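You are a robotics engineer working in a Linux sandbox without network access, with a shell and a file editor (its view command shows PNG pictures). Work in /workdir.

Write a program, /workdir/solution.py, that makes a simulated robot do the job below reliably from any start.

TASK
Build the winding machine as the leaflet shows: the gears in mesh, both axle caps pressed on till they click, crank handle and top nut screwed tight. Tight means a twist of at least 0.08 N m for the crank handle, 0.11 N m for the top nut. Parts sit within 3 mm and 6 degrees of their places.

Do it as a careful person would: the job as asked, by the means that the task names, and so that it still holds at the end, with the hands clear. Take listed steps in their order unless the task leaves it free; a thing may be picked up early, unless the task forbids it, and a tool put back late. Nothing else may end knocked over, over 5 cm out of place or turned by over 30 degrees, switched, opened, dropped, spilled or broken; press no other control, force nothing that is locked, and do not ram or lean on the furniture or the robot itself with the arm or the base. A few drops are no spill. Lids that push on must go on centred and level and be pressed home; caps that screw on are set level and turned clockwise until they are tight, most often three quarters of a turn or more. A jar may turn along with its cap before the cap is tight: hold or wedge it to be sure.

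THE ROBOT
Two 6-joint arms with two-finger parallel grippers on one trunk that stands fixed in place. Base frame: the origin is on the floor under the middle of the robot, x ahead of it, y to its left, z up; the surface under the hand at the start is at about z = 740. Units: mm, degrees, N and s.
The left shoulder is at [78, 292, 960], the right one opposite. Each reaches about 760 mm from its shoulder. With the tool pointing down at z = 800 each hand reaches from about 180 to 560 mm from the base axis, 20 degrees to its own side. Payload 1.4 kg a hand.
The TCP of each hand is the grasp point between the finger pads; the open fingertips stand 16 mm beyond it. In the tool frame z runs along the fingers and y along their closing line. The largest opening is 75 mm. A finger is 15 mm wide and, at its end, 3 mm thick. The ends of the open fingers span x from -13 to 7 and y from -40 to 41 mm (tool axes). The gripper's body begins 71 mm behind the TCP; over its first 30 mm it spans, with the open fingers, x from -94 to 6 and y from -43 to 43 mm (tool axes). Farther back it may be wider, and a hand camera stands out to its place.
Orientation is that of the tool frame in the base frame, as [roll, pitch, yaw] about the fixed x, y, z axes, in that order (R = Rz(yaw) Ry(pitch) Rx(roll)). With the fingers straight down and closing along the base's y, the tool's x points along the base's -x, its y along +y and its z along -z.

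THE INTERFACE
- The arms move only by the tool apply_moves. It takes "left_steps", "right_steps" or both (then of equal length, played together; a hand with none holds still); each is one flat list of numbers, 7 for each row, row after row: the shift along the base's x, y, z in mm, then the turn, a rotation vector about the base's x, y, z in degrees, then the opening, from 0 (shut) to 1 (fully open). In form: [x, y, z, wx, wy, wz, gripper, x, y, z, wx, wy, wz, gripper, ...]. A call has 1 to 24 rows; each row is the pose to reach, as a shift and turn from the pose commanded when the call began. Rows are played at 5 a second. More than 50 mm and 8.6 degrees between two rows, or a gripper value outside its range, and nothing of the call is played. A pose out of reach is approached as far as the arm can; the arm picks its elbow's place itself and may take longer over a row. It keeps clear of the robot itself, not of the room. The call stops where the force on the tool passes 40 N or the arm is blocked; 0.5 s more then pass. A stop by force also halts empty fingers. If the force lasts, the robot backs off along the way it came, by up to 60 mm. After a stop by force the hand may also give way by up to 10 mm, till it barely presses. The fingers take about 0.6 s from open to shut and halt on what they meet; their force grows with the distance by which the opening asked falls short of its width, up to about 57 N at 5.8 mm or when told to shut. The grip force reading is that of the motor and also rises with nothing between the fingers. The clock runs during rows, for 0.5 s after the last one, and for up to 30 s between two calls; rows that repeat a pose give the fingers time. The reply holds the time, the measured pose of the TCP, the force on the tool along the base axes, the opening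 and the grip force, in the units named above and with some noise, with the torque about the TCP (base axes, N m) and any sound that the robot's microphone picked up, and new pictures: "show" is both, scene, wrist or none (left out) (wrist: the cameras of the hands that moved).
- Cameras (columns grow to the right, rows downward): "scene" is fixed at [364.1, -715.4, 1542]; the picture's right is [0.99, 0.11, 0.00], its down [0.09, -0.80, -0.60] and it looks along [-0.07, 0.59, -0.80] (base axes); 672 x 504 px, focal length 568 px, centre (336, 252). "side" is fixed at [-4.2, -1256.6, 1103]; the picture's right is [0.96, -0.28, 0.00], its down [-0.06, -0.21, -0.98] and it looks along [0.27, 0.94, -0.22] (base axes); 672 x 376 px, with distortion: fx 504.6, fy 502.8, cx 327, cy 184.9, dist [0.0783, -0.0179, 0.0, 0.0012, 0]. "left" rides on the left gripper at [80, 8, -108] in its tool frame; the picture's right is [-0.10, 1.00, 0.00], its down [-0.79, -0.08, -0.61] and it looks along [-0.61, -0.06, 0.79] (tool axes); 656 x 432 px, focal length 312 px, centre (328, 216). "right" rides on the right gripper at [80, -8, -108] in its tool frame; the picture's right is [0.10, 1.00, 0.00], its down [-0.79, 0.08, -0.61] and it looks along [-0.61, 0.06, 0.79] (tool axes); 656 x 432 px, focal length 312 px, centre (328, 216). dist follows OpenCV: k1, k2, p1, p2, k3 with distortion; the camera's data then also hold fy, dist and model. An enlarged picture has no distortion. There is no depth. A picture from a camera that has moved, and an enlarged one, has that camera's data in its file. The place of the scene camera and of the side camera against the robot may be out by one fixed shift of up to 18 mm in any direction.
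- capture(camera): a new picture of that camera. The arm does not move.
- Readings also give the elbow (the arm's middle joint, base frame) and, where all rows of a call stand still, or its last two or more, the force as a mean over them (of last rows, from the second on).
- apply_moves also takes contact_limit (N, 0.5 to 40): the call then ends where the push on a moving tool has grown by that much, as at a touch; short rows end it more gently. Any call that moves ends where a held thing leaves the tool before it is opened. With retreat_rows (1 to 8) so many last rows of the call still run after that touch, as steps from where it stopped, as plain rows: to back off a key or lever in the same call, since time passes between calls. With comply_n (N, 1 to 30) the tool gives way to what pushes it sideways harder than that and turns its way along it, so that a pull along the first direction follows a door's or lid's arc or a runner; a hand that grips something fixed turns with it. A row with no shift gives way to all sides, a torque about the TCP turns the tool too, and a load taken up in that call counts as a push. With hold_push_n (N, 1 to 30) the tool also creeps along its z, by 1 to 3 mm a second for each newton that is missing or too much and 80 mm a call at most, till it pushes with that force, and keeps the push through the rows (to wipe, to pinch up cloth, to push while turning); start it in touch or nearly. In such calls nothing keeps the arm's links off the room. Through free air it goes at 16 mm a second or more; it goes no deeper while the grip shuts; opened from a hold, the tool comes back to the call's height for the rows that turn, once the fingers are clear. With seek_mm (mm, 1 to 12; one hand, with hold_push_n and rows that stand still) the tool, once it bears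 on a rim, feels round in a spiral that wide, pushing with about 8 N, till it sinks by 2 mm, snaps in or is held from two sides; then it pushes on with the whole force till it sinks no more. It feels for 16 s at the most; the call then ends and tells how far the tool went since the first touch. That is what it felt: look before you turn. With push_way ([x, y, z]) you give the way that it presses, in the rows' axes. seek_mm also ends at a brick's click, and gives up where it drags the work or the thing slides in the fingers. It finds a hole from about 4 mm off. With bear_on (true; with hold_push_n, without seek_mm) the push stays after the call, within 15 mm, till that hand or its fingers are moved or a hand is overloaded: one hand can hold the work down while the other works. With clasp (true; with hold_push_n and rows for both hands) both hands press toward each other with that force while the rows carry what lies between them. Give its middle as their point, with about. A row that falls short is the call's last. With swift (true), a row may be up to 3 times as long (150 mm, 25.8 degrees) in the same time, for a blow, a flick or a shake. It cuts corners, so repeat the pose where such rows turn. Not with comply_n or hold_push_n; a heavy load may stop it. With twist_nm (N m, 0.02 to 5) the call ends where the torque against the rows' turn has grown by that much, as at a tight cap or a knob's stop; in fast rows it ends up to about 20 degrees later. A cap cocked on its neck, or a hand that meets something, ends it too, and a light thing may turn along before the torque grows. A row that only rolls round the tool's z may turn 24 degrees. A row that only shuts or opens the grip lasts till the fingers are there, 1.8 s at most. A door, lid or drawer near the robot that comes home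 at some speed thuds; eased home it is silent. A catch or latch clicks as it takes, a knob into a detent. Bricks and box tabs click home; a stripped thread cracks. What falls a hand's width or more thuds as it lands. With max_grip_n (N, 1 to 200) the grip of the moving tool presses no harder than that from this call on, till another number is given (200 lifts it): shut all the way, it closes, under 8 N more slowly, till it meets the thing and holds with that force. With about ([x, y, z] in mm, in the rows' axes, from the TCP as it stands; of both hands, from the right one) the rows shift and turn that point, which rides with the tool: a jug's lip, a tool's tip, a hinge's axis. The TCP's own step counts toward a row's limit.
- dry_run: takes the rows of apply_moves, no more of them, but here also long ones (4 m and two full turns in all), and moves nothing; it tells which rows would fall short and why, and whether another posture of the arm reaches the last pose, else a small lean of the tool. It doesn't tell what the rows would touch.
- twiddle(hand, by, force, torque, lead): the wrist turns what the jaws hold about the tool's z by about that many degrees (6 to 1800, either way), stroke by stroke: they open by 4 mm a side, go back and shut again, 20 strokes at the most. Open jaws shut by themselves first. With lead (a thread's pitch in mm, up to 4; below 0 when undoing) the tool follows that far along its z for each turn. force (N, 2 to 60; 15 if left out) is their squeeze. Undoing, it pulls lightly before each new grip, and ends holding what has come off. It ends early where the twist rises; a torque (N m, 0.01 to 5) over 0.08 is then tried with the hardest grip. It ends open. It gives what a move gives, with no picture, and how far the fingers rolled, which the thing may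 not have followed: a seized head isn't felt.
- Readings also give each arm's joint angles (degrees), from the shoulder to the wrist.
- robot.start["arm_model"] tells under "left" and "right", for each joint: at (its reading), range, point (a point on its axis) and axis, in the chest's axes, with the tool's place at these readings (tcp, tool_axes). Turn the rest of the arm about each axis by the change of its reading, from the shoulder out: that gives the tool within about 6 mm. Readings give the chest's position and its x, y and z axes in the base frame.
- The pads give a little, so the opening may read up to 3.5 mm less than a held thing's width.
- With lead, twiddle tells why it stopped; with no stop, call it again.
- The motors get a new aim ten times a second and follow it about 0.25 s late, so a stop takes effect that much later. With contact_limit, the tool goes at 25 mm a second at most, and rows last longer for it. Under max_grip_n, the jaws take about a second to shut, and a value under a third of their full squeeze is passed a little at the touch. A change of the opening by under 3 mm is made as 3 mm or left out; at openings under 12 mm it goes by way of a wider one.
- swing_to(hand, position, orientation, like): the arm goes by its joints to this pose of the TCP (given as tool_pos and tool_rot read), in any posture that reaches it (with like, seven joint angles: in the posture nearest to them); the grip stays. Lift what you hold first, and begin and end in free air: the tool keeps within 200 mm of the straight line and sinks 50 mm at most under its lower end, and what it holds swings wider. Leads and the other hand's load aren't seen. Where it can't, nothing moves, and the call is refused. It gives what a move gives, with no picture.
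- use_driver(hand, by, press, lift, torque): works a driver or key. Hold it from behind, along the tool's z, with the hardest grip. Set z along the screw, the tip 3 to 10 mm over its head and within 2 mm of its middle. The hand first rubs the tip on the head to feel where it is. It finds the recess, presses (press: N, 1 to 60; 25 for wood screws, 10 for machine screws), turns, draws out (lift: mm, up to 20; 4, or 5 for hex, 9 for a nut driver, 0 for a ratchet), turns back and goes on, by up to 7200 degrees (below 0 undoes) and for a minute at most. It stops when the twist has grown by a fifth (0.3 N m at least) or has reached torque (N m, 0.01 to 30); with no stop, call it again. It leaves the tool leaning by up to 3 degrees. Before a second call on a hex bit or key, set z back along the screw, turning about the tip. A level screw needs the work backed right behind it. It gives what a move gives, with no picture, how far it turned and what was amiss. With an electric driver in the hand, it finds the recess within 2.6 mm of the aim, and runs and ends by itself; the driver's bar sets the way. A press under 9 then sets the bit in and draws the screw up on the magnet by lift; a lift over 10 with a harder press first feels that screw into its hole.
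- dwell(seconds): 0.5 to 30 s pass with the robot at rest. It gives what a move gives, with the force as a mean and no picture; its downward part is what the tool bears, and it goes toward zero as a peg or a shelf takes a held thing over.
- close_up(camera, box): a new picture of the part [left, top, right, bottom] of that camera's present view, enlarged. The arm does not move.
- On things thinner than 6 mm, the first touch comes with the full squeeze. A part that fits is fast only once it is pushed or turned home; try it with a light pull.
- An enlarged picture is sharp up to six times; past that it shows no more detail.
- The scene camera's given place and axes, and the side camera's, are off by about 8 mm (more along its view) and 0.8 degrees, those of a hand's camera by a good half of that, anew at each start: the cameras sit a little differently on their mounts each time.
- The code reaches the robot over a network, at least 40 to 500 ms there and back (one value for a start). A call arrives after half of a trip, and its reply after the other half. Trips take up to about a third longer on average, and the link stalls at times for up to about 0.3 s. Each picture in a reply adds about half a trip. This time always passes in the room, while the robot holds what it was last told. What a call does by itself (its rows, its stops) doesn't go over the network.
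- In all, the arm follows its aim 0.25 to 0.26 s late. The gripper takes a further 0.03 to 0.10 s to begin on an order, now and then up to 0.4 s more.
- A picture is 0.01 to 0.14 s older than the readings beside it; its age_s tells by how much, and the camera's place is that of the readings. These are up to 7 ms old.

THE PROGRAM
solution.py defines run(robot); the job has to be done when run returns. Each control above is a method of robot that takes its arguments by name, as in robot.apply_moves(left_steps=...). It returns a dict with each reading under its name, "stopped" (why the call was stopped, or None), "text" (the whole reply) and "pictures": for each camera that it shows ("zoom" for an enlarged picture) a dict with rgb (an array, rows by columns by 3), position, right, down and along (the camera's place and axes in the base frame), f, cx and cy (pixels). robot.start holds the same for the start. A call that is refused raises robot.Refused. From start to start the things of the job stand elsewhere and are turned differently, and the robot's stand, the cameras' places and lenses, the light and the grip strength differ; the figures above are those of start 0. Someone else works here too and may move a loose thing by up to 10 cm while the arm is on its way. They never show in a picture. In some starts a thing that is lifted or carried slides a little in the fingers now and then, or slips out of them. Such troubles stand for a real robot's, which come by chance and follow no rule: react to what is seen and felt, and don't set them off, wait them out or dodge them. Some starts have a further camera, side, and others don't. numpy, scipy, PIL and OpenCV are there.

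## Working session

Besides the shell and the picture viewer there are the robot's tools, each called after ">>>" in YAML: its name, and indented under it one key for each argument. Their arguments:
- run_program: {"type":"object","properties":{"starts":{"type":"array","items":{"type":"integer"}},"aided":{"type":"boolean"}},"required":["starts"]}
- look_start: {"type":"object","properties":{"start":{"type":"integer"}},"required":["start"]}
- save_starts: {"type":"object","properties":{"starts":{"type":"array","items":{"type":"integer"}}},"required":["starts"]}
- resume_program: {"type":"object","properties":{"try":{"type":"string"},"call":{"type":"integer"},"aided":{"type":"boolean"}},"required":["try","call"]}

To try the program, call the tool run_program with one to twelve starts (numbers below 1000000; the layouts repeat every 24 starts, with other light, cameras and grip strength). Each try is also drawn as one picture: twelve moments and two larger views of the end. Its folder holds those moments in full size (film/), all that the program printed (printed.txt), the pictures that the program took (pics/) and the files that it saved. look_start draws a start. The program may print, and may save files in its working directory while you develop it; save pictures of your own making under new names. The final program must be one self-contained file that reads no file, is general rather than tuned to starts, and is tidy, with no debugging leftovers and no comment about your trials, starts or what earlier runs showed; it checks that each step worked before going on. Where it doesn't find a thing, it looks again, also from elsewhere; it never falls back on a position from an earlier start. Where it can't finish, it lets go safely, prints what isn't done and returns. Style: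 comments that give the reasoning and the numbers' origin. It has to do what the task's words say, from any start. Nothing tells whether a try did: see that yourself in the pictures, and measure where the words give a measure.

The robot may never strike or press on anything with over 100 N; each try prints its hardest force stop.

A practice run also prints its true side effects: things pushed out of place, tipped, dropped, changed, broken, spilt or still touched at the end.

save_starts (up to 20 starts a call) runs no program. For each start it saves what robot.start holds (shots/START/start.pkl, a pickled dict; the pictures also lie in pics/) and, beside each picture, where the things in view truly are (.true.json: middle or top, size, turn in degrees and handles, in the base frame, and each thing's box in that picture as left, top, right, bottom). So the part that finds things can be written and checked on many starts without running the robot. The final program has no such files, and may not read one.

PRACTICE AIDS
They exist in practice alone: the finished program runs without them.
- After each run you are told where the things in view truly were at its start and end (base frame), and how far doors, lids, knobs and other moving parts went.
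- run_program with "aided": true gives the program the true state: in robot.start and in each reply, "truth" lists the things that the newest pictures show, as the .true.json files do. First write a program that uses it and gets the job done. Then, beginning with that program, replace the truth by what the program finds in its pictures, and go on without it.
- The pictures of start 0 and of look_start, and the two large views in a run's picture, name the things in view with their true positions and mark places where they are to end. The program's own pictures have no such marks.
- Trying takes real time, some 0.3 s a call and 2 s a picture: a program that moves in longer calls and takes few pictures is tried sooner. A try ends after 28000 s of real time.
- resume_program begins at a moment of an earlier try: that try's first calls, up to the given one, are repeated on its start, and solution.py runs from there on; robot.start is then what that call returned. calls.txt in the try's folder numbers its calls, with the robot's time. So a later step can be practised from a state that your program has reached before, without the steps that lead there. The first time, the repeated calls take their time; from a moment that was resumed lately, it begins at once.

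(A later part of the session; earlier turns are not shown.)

```bash
cd /workdir/src; cat c_world.py d_arm.py e_parts.py
```

```text
from b_shape import *

# ---------------------------------------------------------------- what is known about arms and things


class Belief:
    """One Kalman filter over both arms' errors and the poses of all things. The arms' readings are some
    degrees off, so each sighting of a thing that stands still also calibrates the arm that saw it."""

    def __init__(self):
        self.P = np.zeros((0, 0))
        self.members = []

    def enrol(self, member, sigma):
        n, k = len(self.P), len(sigma)
        self.P = np.pad(self.P, (0, k))
        self.P[n:, n:] = np.diag(np.square(sigma))
        self.members.append(member)
        return slice(n, n + k)

    def transform(self, at, rows, noise):
        """Makes the errors at this place a linear mix of all present errors, plus new noise."""
        self.P[at] = rows @ self.P
        self.P[:, at] = self.P @ rows.T
        self.P[at, at] += noise

    def learn(self, J, prior, shift, posterior):
        """Takes in that the quantity J x, known to within prior, was found shifted and known better."""
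        gain = self.P @ J.T @ np.linalg.inv(prior)
        self.P -= gain @ (prior - posterior) @ gain.T
        self.P = (self.P + self.P.T) / 2
        step = gain @ shift
        for m in self.members:
            m.correct(step[m.at])


def carried(turn, lever):
    """How a nudge in axes turned by turn, about a pivot at -lever from a point, moves that point."""
    J = np.kron(np.eye(2), turn)
    J[:3, 3:] = np.radians(np.cross(turn.T, lever)).T
    return J


class Thing:
    """A rigid thing that rests on the table (no parent), on another thing, or in a hand."""

    def __init__(self, belief, name, shape):
        self.belief, self.name, self.shape = belief, name, shape
        self.parent, self.local, self.known = None, pose(), False
        self.at = belief and belief.enrol(self, np.zeros(6))

    @property
    def pose(self):
        return self.local if self.parent is None else self.parent.pose @ self.local

    @property
    def mid(self):
        return apply(self.pose, self.shape.mid)

    def correct(self, step):
        self.local = nudge(self.local, step, apply(self.local, self.shape.mid))

    def slopes(self, point):
        """How all errors in the filter shift a point that rides on this thing, and turn it."""
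        if self.parent is None:
            J, frame = np.zeros((6, len(self.belief.P))), np.eye(3)
        else:
            J, frame = self.parent.slopes(point), self.parent.pose[:3, :3]
        J[:, self.at] += carried(frame, point - self.mid)
        return J

    def put(self, local, cov, parent=None):
        """Starts afresh from this pose in the parent's frame."""
        self.parent, self.local, self.known = parent, local, True
        self.belief.transform(self.at, np.zeros((6, len(self.belief.P))), cov)

    def hand_to(self, parent, cov):
        """From now on it moves with another parent; cov is how far it may shift in the change."""
        T, J = self.pose, self.slopes(self.mid)
        if parent is not None:
            J = np.kron(np.eye(2), parent.pose[:3, :3].T) @ (J - parent.slopes(self.mid))
            T = inv(parent.pose) @ T
        self.parent, self.local = parent, T
        self.belief.transform(self.at, J, cov)

    def loosen(self, cov):
        self.belief.P[self.at, self.at] += cov

    def seen_from(self, camera):
        """Its pose in the camera's frame, that pose's slopes and its covariance. The added floor is what
        edges can't tell: 0.3 % of the distance along the line of sight, a little across it."""
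        mid, T = self.mid, inv(camera.pose) @ self.pose
        J = np.kron(np.eye(2), camera.pose[:3, :3].T) @ (self.slopes(mid) - camera.slopes(mid))
        sight = apply(T, self.shape.mid)
        floor = spread(0.08, 0.08 + 3 / self.shape.radius)
        floor[:3, :3] += np.outer(sight, sight) * DEPTH_DOUBT ** 2
        return T, J, J @ self.belief.P @ J.T + floor


DEPTH_DOUBT = 0.003
from c_world import *

# ---------------------------------------------------------------- moving one arm

# A joint trails its command by its friction: degrees without load, and more per N m that it bears.
FRICTION = np.array([0.36, 0.55, 0.7, 0.85, 0.85, 0.8])
FRICTION_PER_LOAD = np.array([0, 0.14, 0.1, 0, 0, 0])
# Behind its motor a joint bends (degrees per N m) and has play (degrees to each side).
BENDING = np.array([0, 0.09, 0.16, 0.7, 0.8, 0])
PLAY = np.array([0.16, 0.08, 0.08, 0.08, 0.08, 0.08])
WANDER = np.array([0.06, 0.07, 0.07, 0.09, 0.09, 0.09])  # what this model leaves unexplained, degrees
STIFFNESS = np.radians([80, 80, 80, 10, 10, 10])  # N m per degree between command and joint
PAD = np.array([0, 0, 9.0])  # the point between the pads that takes a part, 6.5 mm from the fingertips


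class Stopped(Trouble):
    """The robot ended a move by itself."""


def gravity_torques(hand, q):
    """N m on each joint from upper arm, forearm, wrist and hand, taken as 0.5, 0.7, 0.35 and 0.9 kg."""
    T, points, axes = links(hand, q)
    centres = np.array([(points[1] + points[2]) / 2, (points[2] + points[3]) / 2, points[4], apply(T, [-44, 0, -105])])
    kg = np.array([0.5, 0.7, 0.35, 0.9])
    return np.array([-0.00981 * kg[n:] @ np.cross(centres[n:] - p, UP) @ a
                     for n, p, a in zip((0, 0, 1, 2, 3, 3), points, axes)])


def camera_pose(data):
    u, _, v = np.linalg.svd(np.array([data["right"], data["down"], data["along"]]).T)
    return pose(data["position"], u @ v)


class Arm:
    def __init__(self, robot, hand, belief):
        self.robot, self.hand, self.belief = robot, hand, belief
        # Errors: six joint offsets, bendings, plays and wanders, and the shoulder's place.
        self.errors = np.r_[np.zeros(6), BENDING, PLAY, np.zeros(9)]
        self.at = belief.enrol(self, np.r_[0.7, 1.2, 1.2, 2.5, 2, 2, 0.4 * BENDING, 0.4 * PLAY, WANDER, 0, 0, 0])
        self.way, self.q, self.clicked, self.pushing, self.watching = np.zeros(6), None, False, 0.0, None
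        # Over the table the TCP is read right to some millimetres, which ties the shoulder to the joints' errors.
        usual = tool([380, 250 * SIDE[hand], 850])
        undo = -jacobian(hand, ik(hand, usual), usual[:3, 3])[:3] @ self.error_terms(ik(hand, usual))
        self.errors[24:] = undo @ self.errors[:24]
        belief.transform(slice(self.at.stop - 3, self.at.stop), undo @ np.eye(len(belief.P))[self.at][:24],
                         np.eye(3) * 5 ** 2)
        self.fingers = Thing(belief, "fingers", Fingers())
        self.fingers.put(pose(), spread(0, 0), self)
        self.note(robot.start)
        self.aim, self.opening, self.synced, self.held = fk(hand, self.q), 1.0, False, None
        self.mount = inv(self.reading(robot.start)) @ camera_pose(robot.start["pictures"][hand])
        self.camera = Thing(belief, "camera", Fingers())
        self.camera.put(self.mount, spread(4, 0.5), self)
        # Per joint: lag = [1, load, direction, direction * |load|] . weights, learnt from each move's end.
        self.lag = np.c_[np.zeros((6, 2)), FRICTION, FRICTION_PER_LOAD]
        self.lag_cov = np.tile(np.diag([0.1, 0.05, 0.15, 0.04]) ** 2, (6, 1, 1))
        self.kick = np.full((6, 2), 1.5)

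    # -- where it is

    def reading(self, reply):
        R = Rotation.from_euler("xyz", reply[self.hand + "_tool_rot"], degrees=True).as_matrix()
        return pose(reply[self.hand + "_tool_pos"], R)

    def note(self, reply):
        """Takes the joint angles from a reply, sharpened by the tool's position, which has finer digits."""
        q, T = np.delete(reply[self.hand + "_joint angles"], 2), self.reading(reply)
        J = jacobian(self.hand, q, T[:3, 3]) / np.array([0.1] * 3 + [0.05] * 3)[:, None]
        miss = gap6(T, fk(self.hand, q)) / np.array([0.1] * 3 + [0.05] * 3)
        self.arrive(q + np.linalg.solve(J.T @ J + np.eye(6) / 0.05 ** 2, J.T @ miss))
        self.fingers.shape.gap = self.gap = reply[self.hand + "_finger_gap"]
        self.clicked |= any("heard" in line and ("snap" in line or "click" in line) for line in reply["text"].splitlines())
        self.reply = reply

    def arrive(self, q):
        """The wander of the joints is forgotten over some 25 degrees of travel."""
        moved = np.zeros(6) if self.q is None else q - self.q
        self.q, self.way = q, np.clip(self.way + moved / PLAY * (np.abs(moved) > 0.05), -1, 1)
        keep = np.exp(-np.linalg.norm(moved) / 25)
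        at = slice(self.at.start + 18, self.at.start + 24)
        self.errors[18:24] *= keep
        self.belief.transform(at, keep * np.eye(len(self.belief.P))[at], np.diag((1 - keep ** 2) * WANDER ** 2))
        self.correct(0)

    def error_terms(self, q):
        return np.hstack([np.eye(6), np.diag(gravity_torques(self.hand, q)), np.diag(-self.way), np.eye(6)])

    def true_pose(self, q):
        return pose(self.errors[24:]) @ fk(self.hand, q + self.error_terms(q) @ self.errors[:24])

    def joints_for(self, T):
        q = true = ik(self.hand, pose(-self.errors[24:]) @ T)
        for _ in range(2):
            q = true - self.error_terms(q) @ self.errors[:24]
        return q

    def solve(self, Ts):
        """The same for a stack of poses, with the arm taken to sag as it does now."""
        return ik(self.hand, pose(-self.errors[24:]) @ Ts) - self.error_terms(self.q) @ self.errors[:24]

    def correct(self, step):
        self.errors = self.errors + step
        self.pose = self.true_pose(self.q)

    def slopes(self, point):
        J, terms = np.zeros((6, len(self.belief.P))), self.error_terms(self.q)
        J[:, self.at] = np.c_[jacobian(self.hand, self.q + terms @ self.errors[:24], point) @ terms, np.eye(6, 3)]
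        return J

    # -- commands

    def send(self, commands, opening=None, **options):
        """Plays joint commands, a row each; steps too long for a row are split."""
        self.opening = self.opening if opening is None else float(np.clip(opening, 0, 1))
        poses = [self.aim]
        for q in commands:
            T, last = fk(self.hand, np.clip(q, LOW - [0, 0, 5, 0, 0, 0], HIGH)), poses[-1]
            step = gap6(T, last)
            n = int(max(np.linalg.norm(step[:3]) / 48, np.linalg.norm(step[3:]) / 8.3)) + 1
            poses += [between(last, T, (i + 1) / n) for i in range(n)]
        for i in range(1, len(poses), 24):
            rows = [float(x) for T in poses[i:i + 24] for x in (*gap6(T, self.aim), self.opening)]
            reply = self.robot.apply_moves(**{self.hand + "_steps": rows}, **options)
            self.aim = poses[i:i + 24][-1]
            self.heed(reply)

    def heed(self, reply):
        self.note(reply)
        if reply["stopped"]:
            self.sync()
            raise Stopped(f"the {self.hand} arm was {reply['stopped'].split(';')[0]}")

    def sync(self, q=None):
        """Rows count from the commanded pose, which a stop or the robot's own pressing leaves some 15 mm in
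        doubt. Only swing_to sets it outright; a swing to where the arm is doesn't move it."""
        self.aim = fk(self.hand, self.command(np.clip(self.q if q is None else q, LOW + 2, HIGH - 2)))
        self.synced, self.pushing = False, 0.0
        with contextlib.suppress(self.robot.Refused):
            self.note(self.robot.swing_to(
                hand=self.hand, position=self.aim[:3, 3].tolist(),
                orientation=Rotation.from_matrix(self.aim[:3, :3]).as_euler("xyz", degrees=True).tolist()))
            self.synced = True

    def lag_terms(self, q, direction):
        load = gravity_torques(self.hand, q)
        return np.c_[np.ones(6), load, direction + 0 * load, direction * np.abs(load)]

    def command(self, q, direction=0.0):
        """The command that holds the joints at q: mid-way in their friction, or just pulling them along."""
        return q + (self.lag_terms(q, direction) * self.lag).sum(1)

    def follow(self, path, free=True, extra=0.0, relax=True, **options):
        """Takes the joints along the path, a row for each point, leading each by its friction."""
        direction, run, commands, last = np.zeros(6), np.zeros(6), [], self.q
        for q in path:
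            direction = np.clip(direction + (q - last) / 0.15, -1, 1)
            run = np.where(run * (q - last) < 0, 0, run) + q - last
            commands.append(self.command(q, direction) + extra)
            last = q
        self.send(commands + commands[-1:] + [self.command(last) + extra] * relax, **options)
        short = np.linalg.norm(gap6(fk(self.hand, last), fk(self.hand, self.q)) * [1, 1, 1, 3, 3, 3])
        if short > (14 if free and self.synced else 25):
            self.sync()
            raise Stopped(f"the {self.hand} arm fell {short:.0f} mm short")
        if free and self.synced:
            for j, terms in enumerate(self.lag_terms(last, direction)):
                miss = last[j] - self.q[j]
                if abs(run[j]) > 0.8 and abs(miss) < 1.5:
                    C = self.lag_cov[j] + np.diag([0.02, 0.003, 0.02, 0.003]) ** 2
                    gain = C @ terms / (terms @ C @ terms + 0.16 ** 2)
                    self.lag[j] += gain * miss
                    self.lag_cov[j] = C - np.outer(gain, terms @ C)

    @staticmethod
    def eased(steps):
        """Shares of a way for about this many full steps, with a slow start and a slower end."""
        n = int(np.ceil(1.4 * steps)) + 2
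        return np.sin(np.pi / 2 * np.arange(1, n + 1) / n) ** 2

    def travel(self, q, pace=45.0):
        """Straight in joint space; pace is in mm a row."""
        step = gap6(fk(self.hand, q), fk(self.hand, self.q))
        steps = max(np.linalg.norm(step[:3]), 5.5 * np.linalg.norm(step[3:])) / pace
        self.follow([self.q + t * (q - self.q) for t in self.eased(steps)])

    def line(self, T, pace=12.0, about=(0, 0, 0), **how):
        """Takes a point of the tool frame along a straight line."""
        A, B = self.pose @ pose(about), T @ pose(about)
        step = gap6(B, A)
        steps = max(np.linalg.norm(step[:3]), 3 * np.linalg.norm(step[3:])) / pace
        poses = [between(A, B, t) @ inv(pose(about)) for t in self.eased(steps)]
        self.follow([self.joints_for(P) for P in poses], **how)

    def rise(self, mm, pace=8.0):
        """Straight up, or as far as the arm reaches."""
        heights = np.linspace(0, mm, int(mm / 5) + 2)
        reached = np.cumprod(leeway(self.solve(np.array([raised(self.pose, z) for z in heights[1:]]))) > -3)
        self.line(raised(self.pose, heights[reached.sum()]), pace, PAD, free=False)

    def dipped(self, T, mm, point=(0, 0, 0)):
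        """T after the shoulder alone has lowered this point of the tool by mm."""
        q = self.joints_for(T)
        q[1] -= mm / jacobian(self.hand, q, apply(T, point))[2, 1]
        return self.true_pose(q)

    def dip(self, mm, point=(0, 0, 0), tolerance=1.0):
        """Lowers by the shoulder alone. The other joints stay stuck in their friction, so the aim holds."""
        shoulder, lever = np.eye(6)[1], jacobian(self.hand, self.q, apply(self.pose, point))[2, 1]
        goal, lead = self.q[1] - mm / lever, 0.0
        for _ in range(3):
            step = goal - self.q[1]
            if step * np.sign(mm) * -lever < tolerance:
                break
            self.follow([self.q + t * step * shoulder for t in self.eased(abs(step * lever) / 2.5)], False, lead * shoulder)
            lead += 0.6 * (goal - self.q[1])

    def trim(self, T, point=(0, 0, 0), tolerance=0.3, rolling=False):
        """Brings a point of the tool onto the arc along which the shoulder will take it to its place in T.
        A stuck joint jumps 0.4 degrees once it breaks loose, so the light wrist joints are given kicks of
        one row instead: beyond about 1.5 times their friction they move 0.45 degrees per degree more."""
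        joints = [3, 4, 5] if rolling else [3, 4]
        for _ in range(6):
            miss, J = gap6(T, self.pose, point), jacobian(self.hand, self.q, apply(self.pose, point))
            rows = [0, 1, 2, 5] if rolling else [0, 1, 2]
            A = J[np.ix_(rows, joints + [1])]
            want = np.linalg.solve(A.T @ A + 0.02 * np.eye(len(rows)), A.T @ miss[rows])[:-1]
            off = np.abs(want) * np.maximum(np.linalg.norm(J[:3, joints], axis=0), 0.7)
            if np.linalg.norm(off) < tolerance:
                break
            if np.abs(want).max() > 4:
                raise Trouble(f"the {self.hand} arm is far off its aim")
            if np.abs(want).max() > 0.8:
                self.follow([self.q + np.eye(6)[joints].T @ want * t for t in (0.5, 0.8, 1)])
                continue
            active = [(j, w) for j, w, o in zip(joints, want, off) if o > 0.55 * tolerance]
            before, rest = self.q, self.command(self.q)
            friction, kick = self.command(self.q, 1.0) - rest, np.zeros(6)
            for j, w in active:
                kick[j] = np.sign(w) * (self.kick[j, int(w > 0)] * friction[j] + 0.85 * abs(w) / 0.45)
            self.send([rest, rest + kick, rest])
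            for j, w in active:
                short = 0.85 * abs(w) - np.sign(w) * (self.q[j] - before[j])
                side = j, int(w > 0)
                self.kick[side] = np.clip(self.kick[side] + np.clip(0.6 * short / friction[j], -0.15, 0.15), 1.2, 1.8)

    def grip(self, gap, newtons=200.0):
        """A row that does nothing else lasts until the fingers have arrived."""
        self.opening = float(np.clip(gap / 75, 0, 1))
        self.heed(self.robot.apply_moves(**{self.hand + "_steps": [0.0] * 6 + [self.opening]}, max_grip_n=newtons))

    def strain(self, deg=0.25):
        """Contact bends the arm behind its motors by an amount that no reading shows."""
        at = slice(self.at.start + 18, self.at.start + 24)
        self.belief.P[at, at] += np.diag((deg * np.array([0.5, 0.5, 0.7, 1, 1, 1])) ** 2)

    def yielding(self, q, point):
        """N m on each joint, and the degrees that it gives, per newton pressed down at a point of the tool."""
        torque = jacobian(self.hand, q, apply(fk(self.hand, q), point))[2] * -np.degrees(1) / 1000
        return torque, torque * (1 / STIFFNESS + BENDING)

    def push(self, q, point, newtons):
        """Presses down at a point of the tool, which at the joint angles q just bears on the work. Each joint
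        is led by what that force would bend it, so that the point neither slides nor tips. Beyond 11 degrees
        of lead the robot takes the arm for blocked, so its own pressing has to add the rest."""
        torque, lead = self.yielding(q, point)
        hold, led = self.command(q, np.clip(torque / 0.05, -1, 1)), min(newtons, 8.8 / np.abs(lead).max())
        if led > self.pushing:
            self.send([hold + lead * n for n in np.r_[np.linspace(self.pushing, led, 5)[1:], led]])
            self.pushing = led
        if newtons > led + 2:
            self.press(min(newtons + 4, 30))

    def press(self, newtons, **seek):
        """Has the robot's own control press straight down; sync has to follow."""
        rows = ([0.0] * 6 + [self.opening]) * (4 if seek else 10)
        self.note(self.robot.apply_moves(**{self.hand + "_steps": rows}, hold_push_n=newtons, push_way=[0, 0, -1], **seek))

    def turn(self, axis, G, start, end, **how):
        """Takes the grasp G round the z axis of a pose, some 8 degrees a row, with a soft start and end."""
        shares = np.cumsum([0.4] + [1] * int(abs(end - start) / 8) + [0.4])
        self.follow([self.joints_for(axis @ spin(start + (end - start) * s / shares[-1]) @ G) for s in shares], **how)

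    def picture(self, box=(0, 0, 656, 432)):
        data = self.robot.close_up(camera=self.hand, box=[float(x) for x in box])["pictures"]["zoom"]
        self.arrive((self.q + ik(self.hand, camera_pose(data) @ inv(self.mount))) / 2)
        return Picture(data)
from d_arm import *

# ---------------------------------------------------------------- the kit, measured in enlarged pictures


def teeth(count, root, pitch):
    """A module 3 gear's outline, a tooth on its x axis; root and pitch are half a tooth's width there."""
    r = 1.5 * count
    flank = [(np.sqrt((r - 3.75) ** 2 - root ** 2), root), (r - 1, pitch), (r + 1.2, 1.75), (r + 3, 0.75)]
    tooth = np.array([(x, -y) for x, y in flank] + flank[::-1])
    return np.vstack([tooth @ rot([0, 0, 360 * i / count])[:2, :2].T for i in range(count)])


def hub(radius, foot, top):
    return Lathe([(radius, foot), (radius, top - 1), (radius - 1, top)])


def bore(top):
    return Lathe([(4.2, 0), (4.2, top)], hole=True, smooth=[0])


DECK = 21.0
TALL_X, IDLER_X, LARGE_X, SOCKET_X = -46.0, -3.5, 75.0, -120.0
CRANK = 38.0  # from the large gear's axis to its brass insert


def axle(x, shoulder, top):
    return Lathe(np.array([(11, 0), (11, 2), (4, 2), (4, shoulder), (3, shoulder), (3, top - 0.8), (2.2, top)])
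                 + [0, DECK], at=(x, 0))


BASE = Shape(Prism(rect(290, 130), 0.8, DECK), Prism(rect(8.6, 14.6), 0, DECK, (SOCKET_X, 0), True, [1], False),
             axle(TALL_X, 120, 129.5), axle(IDLER_X, 24, 33.5), axle(LARGE_X, 24, 33.5), period=360)
RIGHT_BOARD = Shape(Prism(rect(220, 280), 0, 6, posts=False), Prism(rect(27, 27), 6, 18, (80, -30), rims=[1]), period=360)
LEFT_BOARD = Shape(Prism(rect(220, 280), 0, 6, posts=False), Prism(rect(30, 30), 6, 21, (-60, 60), rims=[1]), period=360)
HOLDER = pose([-60, 60, 7]) @ spin(90)  # where the yarn guide stands on the left board
SLABS = {BASE: DECK, RIGHT_BOARD: 6.0, LEFT_BOARD: 6.0}  # what parts may rest on, and how thick it is
LARGE = Shape(Prism(teeth(36, 2.8, 2.36), 0, 10, posts=False), hub(14, 10, 22), bore(22),
              Lathe([(5.5, 9), (5.5, 10.1)], at=(CRANK, 0), smooth=[0]), period=10)
IDLER = Shape(Prism(teeth(16, 2.14, 2.35), 0, 10, posts=False), hub(12, 10, 22), bore(22), period=22.5)
SPINDLE = Shape(Prism(teeth(12, 1.93, 2.32), 0, 10, posts=False), hub(13.5, 10, 40.3), Prism(rect(17.7, 17.7), 40.3, 67.7), bore(68), period=90)
PLATE = Shape(Lathe([(45, 0.6), (45, 5.5), (19.35, 5.8), (19.35, 15.5)]),
              Prism(rect(18.7, 18.7), 0.6, 15.5, hole=True, posts=False), period=90)
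CORE = Shape(Lathe([(18.4, 0.3), (19.7, 1.2), (15.45, 57.9), (13.85, 59.7)]), Lathe([(4.95, 50), (4.95, 59.7)], hole=True, smooth=[0]),
             Prism(rect(20.5, 20.5), 0.3, 1.5, hole=True, rims=[0], posts=False),
             Prism(rect(18.35, 18.35), 1.5, 14, hole=True, rims=[0], posts=False))
CAP = Shape(Lathe([(9, 1), (9, 11.5), (7.56, 13.6)], smooth=[1]), Lathe([(3.2, 1), (3.2, 9)], hole=True, smooth=[1]))
NUT = Shape(Lathe([(11, 0.2), (12.75, 2), (12.75, 13.5), (11.7, 16.3)], smooth=[2]), Lathe([(3.1, 0.2), (3.1, 12)], hole=True, smooth=[1]))
HANDLE = Shape(Lathe([(1.9, 0), (2.4, 0.6), (2.4, 8), (8.3, 8), (8.4, 14), (10.45, 30), (10.45, 51.2), (8, 57), (0.3, 60)],
                     smooth=[1, 4, 5, 6, 8]))
GUIDE = Shape(Bar(8, 14, 0, 17, 0.5), Bar(14, 17.9, 15, 89, 2), Eyelet(98.2, 8.75, 1.5), period=180)

KIT = {"base": BASE, "right board": RIGHT_BOARD, "left board": LEFT_BOARD, "spindle gear": SPINDLE, "idler gear": IDLER,
       "large gear": LARGE, "first cap": CAP, "second cap": CAP, "yarn plate": PLATE, "winding core": CORE,
       "top nut": NUT, "crank handle": HANDLE, "yarn guide": GUIDE}

# Where the fingers may take a part: how low on its axis their tips go, its width there, and the tool's
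# yaws that meet flats (none for a round place).
GRIPS = {LARGE: [(12.3, 28, ())], IDLER: [(12.3, 24, ())], SPINDLE: [(55, 17.7, (0, 90, 180, 270)), (18, 27, ())],
         PLATE: [(7.9, 38.7, ())], CORE: [(40, 33, ()), (24, 35, ())], CAP: [(2.6, 18, ())],
         NUT: [(3, 25.5, ())], HANDLE: [(36, 20.6, ()), (28, 20.6, ())],
         GUIDE: [(70, 14, (90, 270)), (74, 20.5, (0, 180))]}
# The same for a hand that passes a part on and has to leave its top free, with the height of the pads.
HOLDS = {IDLER: [(2, 53, ())], SPINDLE: [(24, 27, ())], CORE: [(14, 37.5, ())], CAP: [(3.5, 18, ())],
         NUT: [(4, 25.5, ())], HANDLE: [(20, 17.8, ())], GUIDE: [(32, 18, (0, 180)), (32, 14, (90, 270))]}
```

```bash
cd /workdir/src; cat f_plan.py g_sight.py
```

```text
from e_parts import *

# ---------------------------------------------------------------- room for the hand, grasps and ways

YAWS = np.arange(0, 360, 10)
OPEN = 14.0  # the fingers open this much wider than the part
# What dry_run refuses: a box round the robot's platform (middle, half sizes), and a radius round shoulders and mast.
PLATFORM, POST = np.array([[0, 0, 820], [182, 458, 38]]), 80.0


def hand_corners(gap):
    y = gap / 2
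    P = [(6, y, 15.5), (-5, y, 15.5), (6, y + 3, 15.5), (-5, y + 3, 15.5), (-16, y + 4, 1.6), (-42, y + 9, -21),
         (-68, y + 17, -39), (7, y + 9, -21), (-95, y + 22, -50), (7, y + 22, -50), (-95, 50, -85), (7, 50, -85),
         (-75, 30, -200), (-15, 30, -200), (45, 12, -113), (87, 16, -100), (104, 16, -117), (99, 16, -105), (87, 16, -134)]
    return np.vstack([P, np.array(P) * [1, -1, 1]])


class Scene:
    """What the hand and its load have to keep clear of, as far as it is known now."""

    def __init__(self, things, leaflet, skip=()):
        things = [t for t in things if t.known and t not in skip and not isinstance(t.parent, Arm)]
        self.slabs = [(inv(t.pose), t.shape.hi[:2] + 2, SLABS[t.shape]) for t in things if t.shape in SLABS]
        skins = [(t, t.shape.skin()) for t in things]
        self.points = np.vstack([apply(t.pose, P[P[:, 2] > SLABS.get(t.shape, -2) + 1]) for t, P in skins]
                                + [np.zeros((1, 3))])
        self.leaflet = leaflet

    def ground(self, P):
        z = np.full(P.shape[:-1], TABLE)
        for back, half, height in self.slabs:
            z[np.all(np.abs(apply(back, P)[..., :2]) < half, -1)] = TABLE + height
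        return z

    def headroom(self, Ts, gap):
        """How far each pose keeps the hand over table, boards and base, and off the leaflet and the robot."""
        P = np.einsum("nij,kj->nki", Ts[:, :3, :3], hand_corners(gap)) + Ts[:, None, :3, 3]
        x, y, z = P[..., 0], P[..., 1], P[..., 2]
        robot = np.minimum((np.abs(P - PLATFORM[0]) - PLATFORM[1]).max(-1), np.hypot(x - 60, np.abs(y) - 300) - POST)
        robot = np.minimum(robot, np.hypot(x, y) - POST)
        free = np.minimum(z - self.ground(P), robot)
        if self.leaflet is not None:
            P = apply(inv(self.leaflet), P)
            free = np.minimum(free, np.clip(np.abs(P[..., 1]) - 230, 0, 80) - P[..., 0] - 8)
        return free.min(1)

    def lifted(self, Ts, gap):
        """The poses raised by up to 3.5 mm where the fingertips would come too near the table."""
        Ts = Ts.copy()
        Ts[:, 2, 3] += np.clip(2.5 - self.headroom(Ts, gap), 0, 3.5)
        return Ts

    def distance(self, T, gap, load=None):
        """From the nearest thing; load is (shape, pose in the hand) and counts as its enclosing cylinder."""
        P = self.points
        P = P[(np.abs(P[:, :2] - T[:2, 3]).max(1) < 190) & (P[:, 2] > T[2, 3] - (60 if load is None else 130))]
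        P = apply(inv(T), P)
        free = hand_distance(P, gap).min(initial=40.0)
        if load is not None:
            shape, local = load
            P, low = apply(inv(local), P), apply(T @ local, shape.corners[::5])
            out = np.c_[np.hypot(P[:, 0], P[:, 1]) - shape.hi[:2].max(), np.abs(P[:, 2] - shape.mid[2]) - shape.mid[2]]
            free = min(free, out.max(1).min(initial=40.0), (low[:, 2] - self.ground(low)).min())
        return free


def grasp(floor, yaw, lean):
    """The tool's pose in a part's frame, with the fingertips' lowest corner at this height."""
    slant = np.radians(min(abs(lean), 45))
    return tool([0, 0, floor + 6.5 * np.cos(slant) + 6 * np.sin(slant)], yaw, lean) @ pose(
        -PAD - UP * 2 * (abs(lean) > 40))


class Options:
    """Tool poses to choose from, each of which has to be in reach and clear at every one of the rises (mm
    straight up). Costs count 'a little worse': tight room, joints near their ends, a twisted wrist."""

    def __init__(self, scene, arm, Ts, gap, rises=(0,), extra=0.0):
        self.scene, self.Ts, self.gap, self.rises, self.costs = scene, Ts, gap, rises, {}
        room = scene.headroom(raised(Ts, min(rises)), gap)
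        low, high = arm.solve(raised(Ts, min(rises))), arm.solve(raised(Ts, max(rises)))
        joints = np.minimum(leeway(low), leeway(high))
        self.rough = (extra + (np.maximum(25 - joints, 0) / 10) ** 2 + (low[:, 5] / 90) ** 2
                      + np.maximum(3 - room, 0) + np.where((joints < 5) | (room < 1.5), np.inf, 0))

    def cost(self, i):
        """Adds what takes long to reckon: the nearness of other things."""
        if i not in self.costs:
            free = 40.0 if np.isfinite(self.rough[i]) else 0.0
            for mm in self.rises:
                if free > 1.5:
                    free = min(free, self.scene.distance(raised(self.Ts[i], mm), self.gap))
            self.costs[i] = self.rough[i] + (max(10 - free, 0) / 4) ** 2 if free > 1.5 else np.inf
        return self.costs[i]

    def worst(self, i, window):
        """Where the poses go round an axis in the steps of YAWS: the worst within these steps of the i-th."""
        return max(self.cost((i + k) % len(self.Ts)) for k in window)

    def bound(self, window):
        return np.max([np.roll(self.rough, -k) for k in window], 0)

    def best(self, window=(0,), extra=0.0):
        """The least cost and its pose, or None."""
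        extra = np.broadcast_to(extra, len(self.Ts))
        cost, i = cheapest(self.bound(window) + extra, lambda i: self.worst(i, window) + extra[i])
        return cost, None if i is None else self.Ts[i]


def cheapest(rough, cost, limit=np.inf):
    """The least cost under the limit and its index (or None), given a lower bound for each."""
    best = None
    for i in np.argsort(rough, axis=None):
        if rough.flat[i] >= limit:
            break
        if cost(i) < limit:
            limit, best = cost(i), i
    return limit, best


def skeleton(hand, q):
    """Points along the middle of the forearm, wrist and hand."""
    T, points, _ = links(hand, q)
    return np.vstack([np.linspace(points[2], points[3], 6), points[4],
                      apply(T, [(-44, 0, -135), (-70, 0, -70), (-15, 0, -70), (0, 0, 0), (80, 0, -115)])])


def apart(hand, q, other):
    """How far this arm keeps from the other one, taking each to be 100 mm thick."""
    return np.linalg.norm(skeleton(hand, q)[:, None] - skeleton(other.hand, other.q), axis=2).min() - 100


def find_way(scene, arm, other, goal, gap, load=None):
    """Joint angles to pass through on the way to goal: straight if that is clear, else over a higher pose."""

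    def room(q):
        T = arm.true_pose(q) if q is arm.q or q is goal else shift @ fk(arm.hand, q + bend)
        return min(scene.distance(T, gap, load), scene.headroom(T[None], gap)[0], apart(arm.hand, q, other))

    def clear(a, b):
        n = int(np.linalg.norm((b - a) * [9, 8, 6, 4, 3, 2]) / 12) + 2
        for t in sorted(np.linspace(0, 1, n)[1:-1], key=lambda t: abs(t - 0.5)):
            q = a + t * (b - a)
            # Near its ends the way may be as tight as they are; elsewhere fast moves stray by up to 15 mm.
            want = min([22.0] + [r - 3 + 0.25 * np.linalg.norm((q - end) * [9, 8, 6, 4, 3, 2]) for end, r in ends])
            if room(q) < want:
                return False
        return True

    shift, bend = pose(arm.errors[24:]), arm.error_terms(goal) @ arm.errors[:24]
    ends = [(q, room(q)) for q in (arm.q, goal)]
    if clear(arm.q, goal):
        return [goal]
    random = np.random.default_rng(0)

    def higher(q, mm):
        up = ik(arm.hand, raised(fk(arm.hand, q), mm))
        return up if leeway(up) > 3 else q - [0, mm / 8, 0, 0, 0, 0]

    ways = [[higher((arm.q + goal) / 2, mm)] for mm in (40, 80, 130)]
    ways += [[higher(arm.q, mm), higher(goal, mm)] for mm in (30, 60, 100, 150, 200)]
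    ways += [[higher(q, random.uniform(20, 200)) + random.normal(0, 8, 6) for q in (arm.q, goal)] for _ in range(60)]
    for way in ways:
        stops = [arm.q, *way, goal]
        if leeway(np.array(way)).min() > 3 and all(map(clear, stops, stops[1:])):
            return stops[1:]
    raise Trouble(f"there is no clear way for the {arm.hand} arm")


def pinches(shape, G, width):
    """Whether this grasp meets the part with the pads alone, which give by about 1.5 mm each."""
    skin = apply(inv(G), shape.skin())
    return hand_distance(skin, width + OPEN).min() > 1.2 and hand_distance(skin, width).min() > -1.5


@functools.cache
def grasps(shape, grip, lean):
    """The grasps (in the part's frame) at this lean from its axis, one for each of YAWS, and which of them fit."""
    floor, width, flats = grip
    G = np.array([grasp(floor, yaw, lean) for yaw in YAWS])
    return G, pinches(shape, G[flats[0] // 10 if flats else 0], width) & np.isin(YAWS, flats or YAWS)


@functools.cache
def holds(shape, hold):
    """Those that fit of the grasps from all sides and from below."""
    height, width, flats = hold
    G = np.array([[tool([0, 0, height], yaw, lean) @ pose(-PAD) for yaw in flats or YAWS]
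                  for lean in range(30, 331, 10)])
    return np.vstack([row for row in G if pinches(shape, row[0], width)])


def lengthwise(shape):
    """Grasps of a round part by its two ends, and its length."""
    foot, top = shape.solids[0].z[[0, -1]]
    return np.array([spin(yaw) @ pose(UP * (foot + top) / 2, rot([side, 0, 0])) @ pose(-PAD)
                     for yaw in YAWS for side in (90, -90)]), top - foot


def opening(G, width):
    """How wide the fingers open for a grasp; more where they meet the part's axis at a slant."""
    return min(width + OPEN + 30 * abs(G[2, 1]), 75)


def askew(Ts):
    """Fingers that close along a slope reach the part one before the other, and one of them is low."""
    return (Ts[:, 2, 1] / 0.26) ** 2


def grasp_options(scene, arm, shape, T, grip, lean, rises):
    G, fits = grasps(shape, grip, lean)
    return Options(scene, arm, T @ G, grip[1] + OPEN, rises, np.where(fits, askew(T @ G), np.inf))
from f_plan import *

# ---------------------------------------------------------------- following known things with the hands' cameras

FOUND = 0.42  # share of a shape's edges that a picture must show; fits in a wrong place stay near 0.25
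Match = collections.namedtuple("Match", "score edges pose lesson")  # the pose is in the camera's frame


class Sight:
    def __init__(self, robot):
        self.robot, self.belief = robot, Belief()
        self.arms = {hand: Arm(robot, hand, self.belief) for hand in SIDE}
        self.things = {name: Thing(self.belief, name, shape) for name, shape in KIT.items()}
        self.base, self.leaflet, self.random = self.things["base"], None, np.random.default_rng(0)
        lens = robot.start["pictures"]["left"]
        self.focal, self.frame = lens["f"], np.array(lens["rgb"].shape[1::-1], float)

    def scene(self, *skip):
        return Scene(self.things.values(), self.leaflet, skip)

    def zoom(self, arm, points, margin=6.0):
        """A picture enlarged as far as it still shows these points with a margin in mm."""
        P = apply(inv(arm.camera.pose), points)
        P[:, 2] = np.maximum(P[:, 2], 30)
        u, border = self.frame / 2 + self.focal * P[:, :2] / P[:, 2:], margin * self.focal / P[:, 2].mean()
        lo, hi = np.clip(u.min(0) - border, 0, self.frame), np.clip(u.max(0) + border, 0, self.frame)
        half = np.clip(((hi - lo) / self.frame).max(), 1 / 6, 1) * self.frame / 2
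        mid = np.clip((lo + hi) / 2, half, self.frame - half)
        return arm.picture(np.clip(np.r_[mid - half, mid + half], 0, np.tile(self.frame, 2)))

    def hiders(self, arm, thing):
        """What may stand between this arm's camera and the thing, with poses in the camera's frame."""
        if thing is arm.fingers:
            return []
        back = inv(arm.camera.pose)
        others = [a.fingers for a in self.arms.values()] + list(self.things.values())
        # Only the yarn guide stands in something; else a board that is known a little too high would hide edges.
        others = [o for o in others if SLABS.get(o.shape) != 6 or thing.shape is GUIDE]
        return [(o.shape, back @ o.pose) for o in others if o.known and o is not thing]

    def match(self, arm, pic, thing):
        """Fits the thing from where it is expected and, the more it is in doubt, from more places around."""
        T0, J, S = thing.seen_from(arm.camera)
        shape, others = thing.shape, self.hiders(arm, thing)
        mid, axis = apply(T0, shape.mid), T0[:3, 2]
        level = np.eye(3) - np.outer(axis, axis) * (shape.period == 0)
        doubt = (np.sqrt(np.linalg.eigvalsh(S[:3, :3])[-1])
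                 + np.radians(np.sqrt(np.linalg.eigvalsh(level @ S[3:, 3:] @ level)[-1])) * shape.radius * 0.6)
        random, root = np.random.default_rng(0), np.linalg.cholesky(S)
        starts = [T0] + [nudge(T0, root @ random.normal(size=6), mid) for _ in range(int(min(doubt / 1.2, 14)))]
        if shape.period and axis @ S[3:, 3:] @ axis > (shape.period / 5) ** 2:
            starts += [T0 @ spin(shape.period * share) for share in np.arange(-2, 4) / 6 if share]
        coarse = [mm for mm in (12, 7, 4, 2.5) if mm < max(2.6, 3.5 * doubt)]
        fits = sorted((fit(shape, T, pic, T0, S, others, coarse) for T in starts), key=lambda f: -f[1] * min(f[3], 40))
        T, score, C, count = max((fit(shape, f[0], pic, T0, S, others, (1.5, 0.8, 0.5)) for f in fits[:2]),
                                 key=lambda f: f[1] * min(f[3], 40))
        return Match(score * min(count / 40, 1), count, T, (J, S, gap6(T, T0, shape.mid), C))

    def measure(self, arm, pic, thing, moved=None):
        """Learns from the picture where the thing is, and tells whether it was there. With moved (a
        covariance) it also tries whether the thing has shifted by about that much since it was last seen."""
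        found = self.match(arm, pic, thing)
        if moved is not None:
            thing.loosen(moved)
            again = self.match(arm, pic, thing)
            if again.score > max(found.score + 0.05, FOUND):
                found = again
            else:
                thing.loosen(-moved)
        if found.score > FOUND:
            self.belief.learn(*found.lesson)
            if thing.parent is None and thing.shape not in SLABS:
                self.settle(thing)
        return found.score > FOUND

    def settle(self, part):
        """A loose part touches what it rests on, which tells its height better than its size in a picture."""
        P = apply(part.pose, np.vstack([part.shape.corners, [0, 0, 0]]))
        ground = self.scene(part).ground(P + 0.3 * (P - part.mid))
        low = P[P[:, 2].argmin()]
        if np.ptp(ground) == 0 and abs(ground[0] - low[2]) < 8:
            J = part.slopes(low)[2:3]
            prior = J @ self.belief.P @ J.T
            share = prior[0] / (prior[0] + 1.0 ** 2)
            self.belief.learn(J, prior, share * (ground[0] - low[2]), prior * (1 - share))

    def look(self, arm, thing, moved=None, points=None):
        margin = 6 + 2 * np.sqrt(thing.seen_from(arm.camera)[2][:2, :2].trace())
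        pic = self.zoom(arm, apply(thing.pose, thing.shape.corners) if points is None else points, margin)
        return self.measure(arm, pic, thing, moved)
```

```bash
cd /workdir/src; cat h_hands.py
```

```text
from g_sight import *

# ---------------------------------------------------------------- going, taking, fitting and letting go

SLID = spread((2.5, 1, 2.5), (3, 7, 4))  # how far a part may have slid in the fingers, in the tool's axes
SHOVED = spread((6, 6, 0.01), (0.01, 0.01, 3))  # how far the base may have been shifted unnoticed
NUDGED = spread((6, 6, 2), (5, 5, 10))  # the same for a loose part


class Lost(Trouble):
    """A thing is not where it was last seen."""

    def __init__(self, thing):
        super().__init__(f"the {thing.name} is not where it was")
        self.thing = thing


class Hands(Sight):
    def other(self, arm):
        return self.arms["left" if arm.hand == "right" else "right"]

    def go(self, arm, T):
        if not arm.synced:
            arm.sync()
        arm.watching = None
        goal, load = arm.joints_for(T), arm.held and (arm.held.shape, arm.held.local)
        for q in find_way(self.scene(), arm, self.other(arm), goal, arm.gap, load):
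            arm.travel(q)

    def park(self, arm):
        rest = tool([270, 400 * SIDE[arm.hand], 970])
        if np.linalg.norm(arm.pose[:3, 3] - rest[:3, 3]) > 40:
            self.go(arm, rest)

    def view(self, arm, point, distance, yaw=None, lean=10, past=(), across=None):
        """Goes where the camera has the point well over the fingertips, near this yaw and lean if it can.
        It looks past these things, and across this direction."""
        yaws, leans = (a.ravel() for a in np.meshgrid(YAWS[::2], np.arange(-10, 81, 15)))
        Ts = np.array([tool([0, 0, 0], *angles) for angles in zip(yaws, leans)])
        C = Ts @ arm.mount
        rays = 0.96 * C[:, :3, 2] - 0.28 * C[:, :3, 1]
        Ts[:, :3, 3] = point - C[:, :3, 3] - rays * distance
        yaw = heading(arm.pose[:3, 1]) - 90 if yaw is None else yaw
        scene = self.scene()
        extra = (wrap(yaws - yaw) / 25) ** 2 + ((leans - lean) / 12) ** 2 + np.maximum(40 - scene.headroom(Ts, 75), 0)
        extra += [0 if apart(arm.hand, q, self.other(arm)) > 35 else np.inf for q in arm.solve(Ts)]
        for thing in past:
            back = inv(thing.pose)
            extra += 30 * thing.shape.hides(apply(back, point - rays * distance), apply(back, point))
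        if across is not None:
            extra += 30 * (rays @ unit(across)) ** 4
        best = Options(scene, arm, Ts, 75, (-15, 10), extra).best()[1]
        try:
            if best is not None:
                self.go(arm, best)
        except Trouble:
            return False
        return best is not None

    def watch(self, arm, point, target):
        """Has the other hand's camera join in each check, from another side: one camera tells depth poorly."""
        other = self.other(arm)
        past = [t for t in self.things.values() if t.known and t not in (arm.held, target, self.base)]
        hand = Thing(None, "hand", Fingers())
        hand.local, hand.shape.gap = pose(point + 20 * UP - arm.held.pose[:3, 3]) @ arm.pose, arm.gap
        if self.view(other, point, 300, -70 * SIDE[other.hand], 25, past + [hand], point - arm.camera.pose[:3, 3]):
            other.watching = target

    def see(self, arm, thing, moved, points=None):
        if not self.look(arm, thing, moved, points):
            raise Lost(thing)

    def base_around(self, near):
        """The base's axles and the edges around this point of it."""
        corners = apply(self.base.pose, BASE.corners)
        close = (np.linalg.norm((corners - near)[:, :2], axis=1) < 80) & (corners[:, 2] < near[2] + 30)
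        return corners[close & (corners[:, 2] > TABLE + 10)]

    def see_base(self, arm, near):
        self.see(arm, self.base, SHOVED, self.base_around(near))

    # -- taking and letting go

    def take(self, arm, part, G, width):
        """Takes the part with this grasp, looking at it anew on the way down."""
        planned = part.pose @ G
        self.park(self.other(arm))
        arm.grip(opening(G, width) + 12)
        self.go(arm, raised(planned, 35))
        self.see(arm, part, NUDGED)
        if not part.shape.period:
            G = spin(twist(inv(part.pose) @ planned @ inv(G))) @ G
        if np.abs(gap6(part.pose @ G, planned, PAD) * [1, 1, 1, 1, 1, 0.4]).max() > 6:
            return False
        arm.line(raised(part.pose @ G, 18), about=PAD)
        arm.grip(opening(G, width))
        self.see(arm, part, NUDGED)
        arm.line(arm.dipped(part.pose @ G, -3, PAD), pace=7, about=PAD)
        self.see(arm, part, NUDGED)
        arm.trim(part.pose @ G, PAD, 0.7)
        arm.dip(gap6(arm.pose, part.pose @ G, PAD)[2], PAD)
        self.clasp(arm, part, width)
        arm.rise(self.engaged(part) + 8, 5)
        arm.rise(25, 12)
        self.see(arm, part, SLID)
        return True

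    def engaged(self, part):
        """How deep the part's foot is on an axle or in a socket."""
        P, foot = self.scene(part).points, part.pose[:3, 3]
        near = np.linalg.norm((P - foot)[:, :2], axis=1) < (20 if part.shape is GUIDE else 4.5)
        return P[near, 2].max(initial=foot[2]) - foot[2]

    def clasp(self, arm, part, width, newtons=45.0):
        before = arm.gap
        arm.grip(0, newtons)
        # The pads give by up to 3.5 mm.
        gap = arm.gap
        if not -4.5 < gap - width < 3:
            arm.grip(before)
            raise Trouble(f"the fingers closed to {gap:.0f} mm on the {part.name}")
        # Closing pads bring a part to their middle and lay its axis flat between them.
        local = inv(arm.pose) @ part.pose
        part.hand_to(arm, spread((0.7, 0.5, 0.6), (1.5, 2, 1.5)))
        pinch, flat = apply(local, part.shape.mid), np.zeros(3)
        if abs(local[1, 2]) < 0.8:
            pinch = pinch + local[:3, 2] * ((PAD - pinch) @ local[:3, 2])
            flat = rvec(tip_onto(local[:3, 2], local[:3, 2] * [1, 0, 1]))
        part.local, arm.held = nudge(local, np.r_[0, -pinch[1], 0, flat], pinch), part

    def let_go(self, arm, parent):
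        part = arm.held
        arm.grip(arm.gap + OPEN + 2)
        part.hand_to(parent, spread(0.6, 1.5))
        arm.held = None
        arm.strain()

    # -- fitting

    def fitted(self, arm, seat, period=0, near=None, guided=False):
        """The tool's pose that has the held part on the seat, turned as little as its fit allows. A part
        pivots easily between the pads, so once an axle guides it the hand need not lean after it."""
        local, now = arm.held.local, inv(seat) @ (arm.pose if near is None else near)
        if guided:
            upright = tip_onto(local[:3, 2] * [1, 0, 1], now[2, :3] * [1, 0, 1])
            local = nudge(local, np.r_[0, 0, 0, rvec(upright)], PAD)
        yaw = twist(now @ local)
        return seat @ spin(period * round(yaw / period) if period else yaw) @ inv(local)

    def offset(self, part, seat):
        """The part's foot in the seat's frame."""
        return (inv(seat) @ part.pose)[:3, 3]

    def check(self, arm, seat, touched=True):
        """Looks at the held part and at the base; contact may have bent the arm and rocked the base."""
        if touched:
            arm.strain(0.2)
            arm.held.loosen(spread(0.2, (0.5, 1.5, 0.7)))
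            self.base.loosen(spread((0.25, 0.25, 0.01), (0.01, 0.01, 0.15)))
        part, other, seen = arm.held, self.other(arm), False
        self.see(arm, part, SLID)
        around = self.base_around(apply(seat, [0, 0, self.offset(part, seat)[2]]))
        if other.watching:
            # That camera has not moved, so its pictures hold the base still and show what the work does.
            pic = self.zoom(other, np.vstack([apply(part.pose, part.shape.corners), around]))
            seen = self.measure(other, pic, self.base, SHOVED)
            if other.watching is not self.base:
                other.watching.loosen(spread(0.05, (0.2, 0.2, 0.3 + 1.5 * touched)))
                self.measure(other, pic, other.watching)
            self.measure(other, pic, part)
        pic = self.zoom(arm, around, 8)
        if not (self.measure(arm, pic, self.base, None if seen else SHOVED) or seen):
            raise Lost(self.base)
        if other.watching not in (None, self.base):
            self.measure(arm, pic, other.watching)

    def enter(self, arm, seat, height, depth, period=0, near=None):
        """Takes the held part's foot straight down through a roomy opening at this height over the seat.
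        seat is a function, since each picture betters what is known of it."""
        part = arm.held
        for attempt in range(3):
            for rise in (12, 4):
                arm.line(raised(self.fitted(arm, seat(), period, near), height + rise), rise, part.local[:3, 3])
                self.check(arm, seat(), attempt > 0 and rise > 4)
            level = raised(self.fitted(arm, seat(), period, near), self.offset(part, seat())[2])
            arm.trim(level, part.local[:3, 3], 0.4, rolling=period > 0)
            if self.lower(arm, seat, height - depth, period, 2.5, False) < height - 1.5:
                return
        raise Trouble(f"the {part.name} does not go on")

    def ease(self, arm, seat, height, period=0, hover=2.5, guided=True, seek=True):
        """The same for a tight opening, from just over it: aims with the wrist and dips by the shoulder.
        If that fails twice and the work stands firm, the robot feels for the opening."""
        part = arm.held
        for attempt in range(5):
            over = self.offset(part, seat())[2] - height
            if over < -1.6:
                return
            if attempt == 2 and seek:
                arm.press(8, seek_mm=3)
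                arm.sync()
            else:
                if attempt or not 0.7 < over < hover + 2:
                    goal = raised(self.fitted(arm, seat(), period, guided=guided), height)
                    arm.line(arm.dipped(goal, -hover, part.local[:3, 3]), 2.5, part.local[:3, 3], free=not attempt)
                    self.check(arm, seat(), guided or attempt > 0)
                goal = raised(self.fitted(arm, seat(), period, guided=guided), height)
                arm.trim(goal, part.local[:3, 3], 0.22, rolling=period > 0)
                arm.dip(self.offset(part, seat())[2] - height + 3.5, part.local[:3, 3])
            self.check(arm, seat())
        if self.offset(part, seat())[2] > height - 1.6:
            raise Trouble(f"the {part.name} does not go on")

    def lower(self, arm, seat, height, period=0, pace=6.0, guided=True):
        """Slides the held part down and tells how high over the seat it then is."""
        arm.line(raised(self.fitted(arm, seat(), period, guided=guided), height), pace, PAD, free=False)
        self.check(arm, seat())
        return self.offset(arm.held, seat())[2]

    def leave(self, arm, seat, rise):
        """Lets the part slide the rest of its way, and tells how high over its seat it stays."""
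        part, other = arm.held, self.other(arm)
        where = inv(seat()) @ part.pose
        self.let_go(arm, self.base)
        arm.rise(rise)
        height = self.height(other if other.watching else arm, part, seat, heading(where[:3, 0]), where[2, 3])
        self.park(other)
        return height

    def height(self, arm, part, seat, yaw, up_to):
        """Finds a part that rests on its axle somewhere between its seat and this height."""
        self.see_base(arm, seat()[:3, 3])
        pic = self.zoom(arm, np.vstack([apply(raised(seat(), z), part.shape.corners) for z in (0, up_to)]))
        tries = []
        for z in np.arange(0, max(up_to, 0) + 3, 4):
            part.put(inv(self.base.pose) @ raised(seat(), z) @ spin(yaw), spread((0.3, 0.3, 1.5), (1, 1, 4)), self.base)
            tries.append((self.match(arm, pic, part).score, part.local))
        part.local = max(tries, key=lambda t: t[0])[1]
        if not self.measure(arm, pic, part):
            raise Lost(part)
        return self.offset(part, seat())[2]
```

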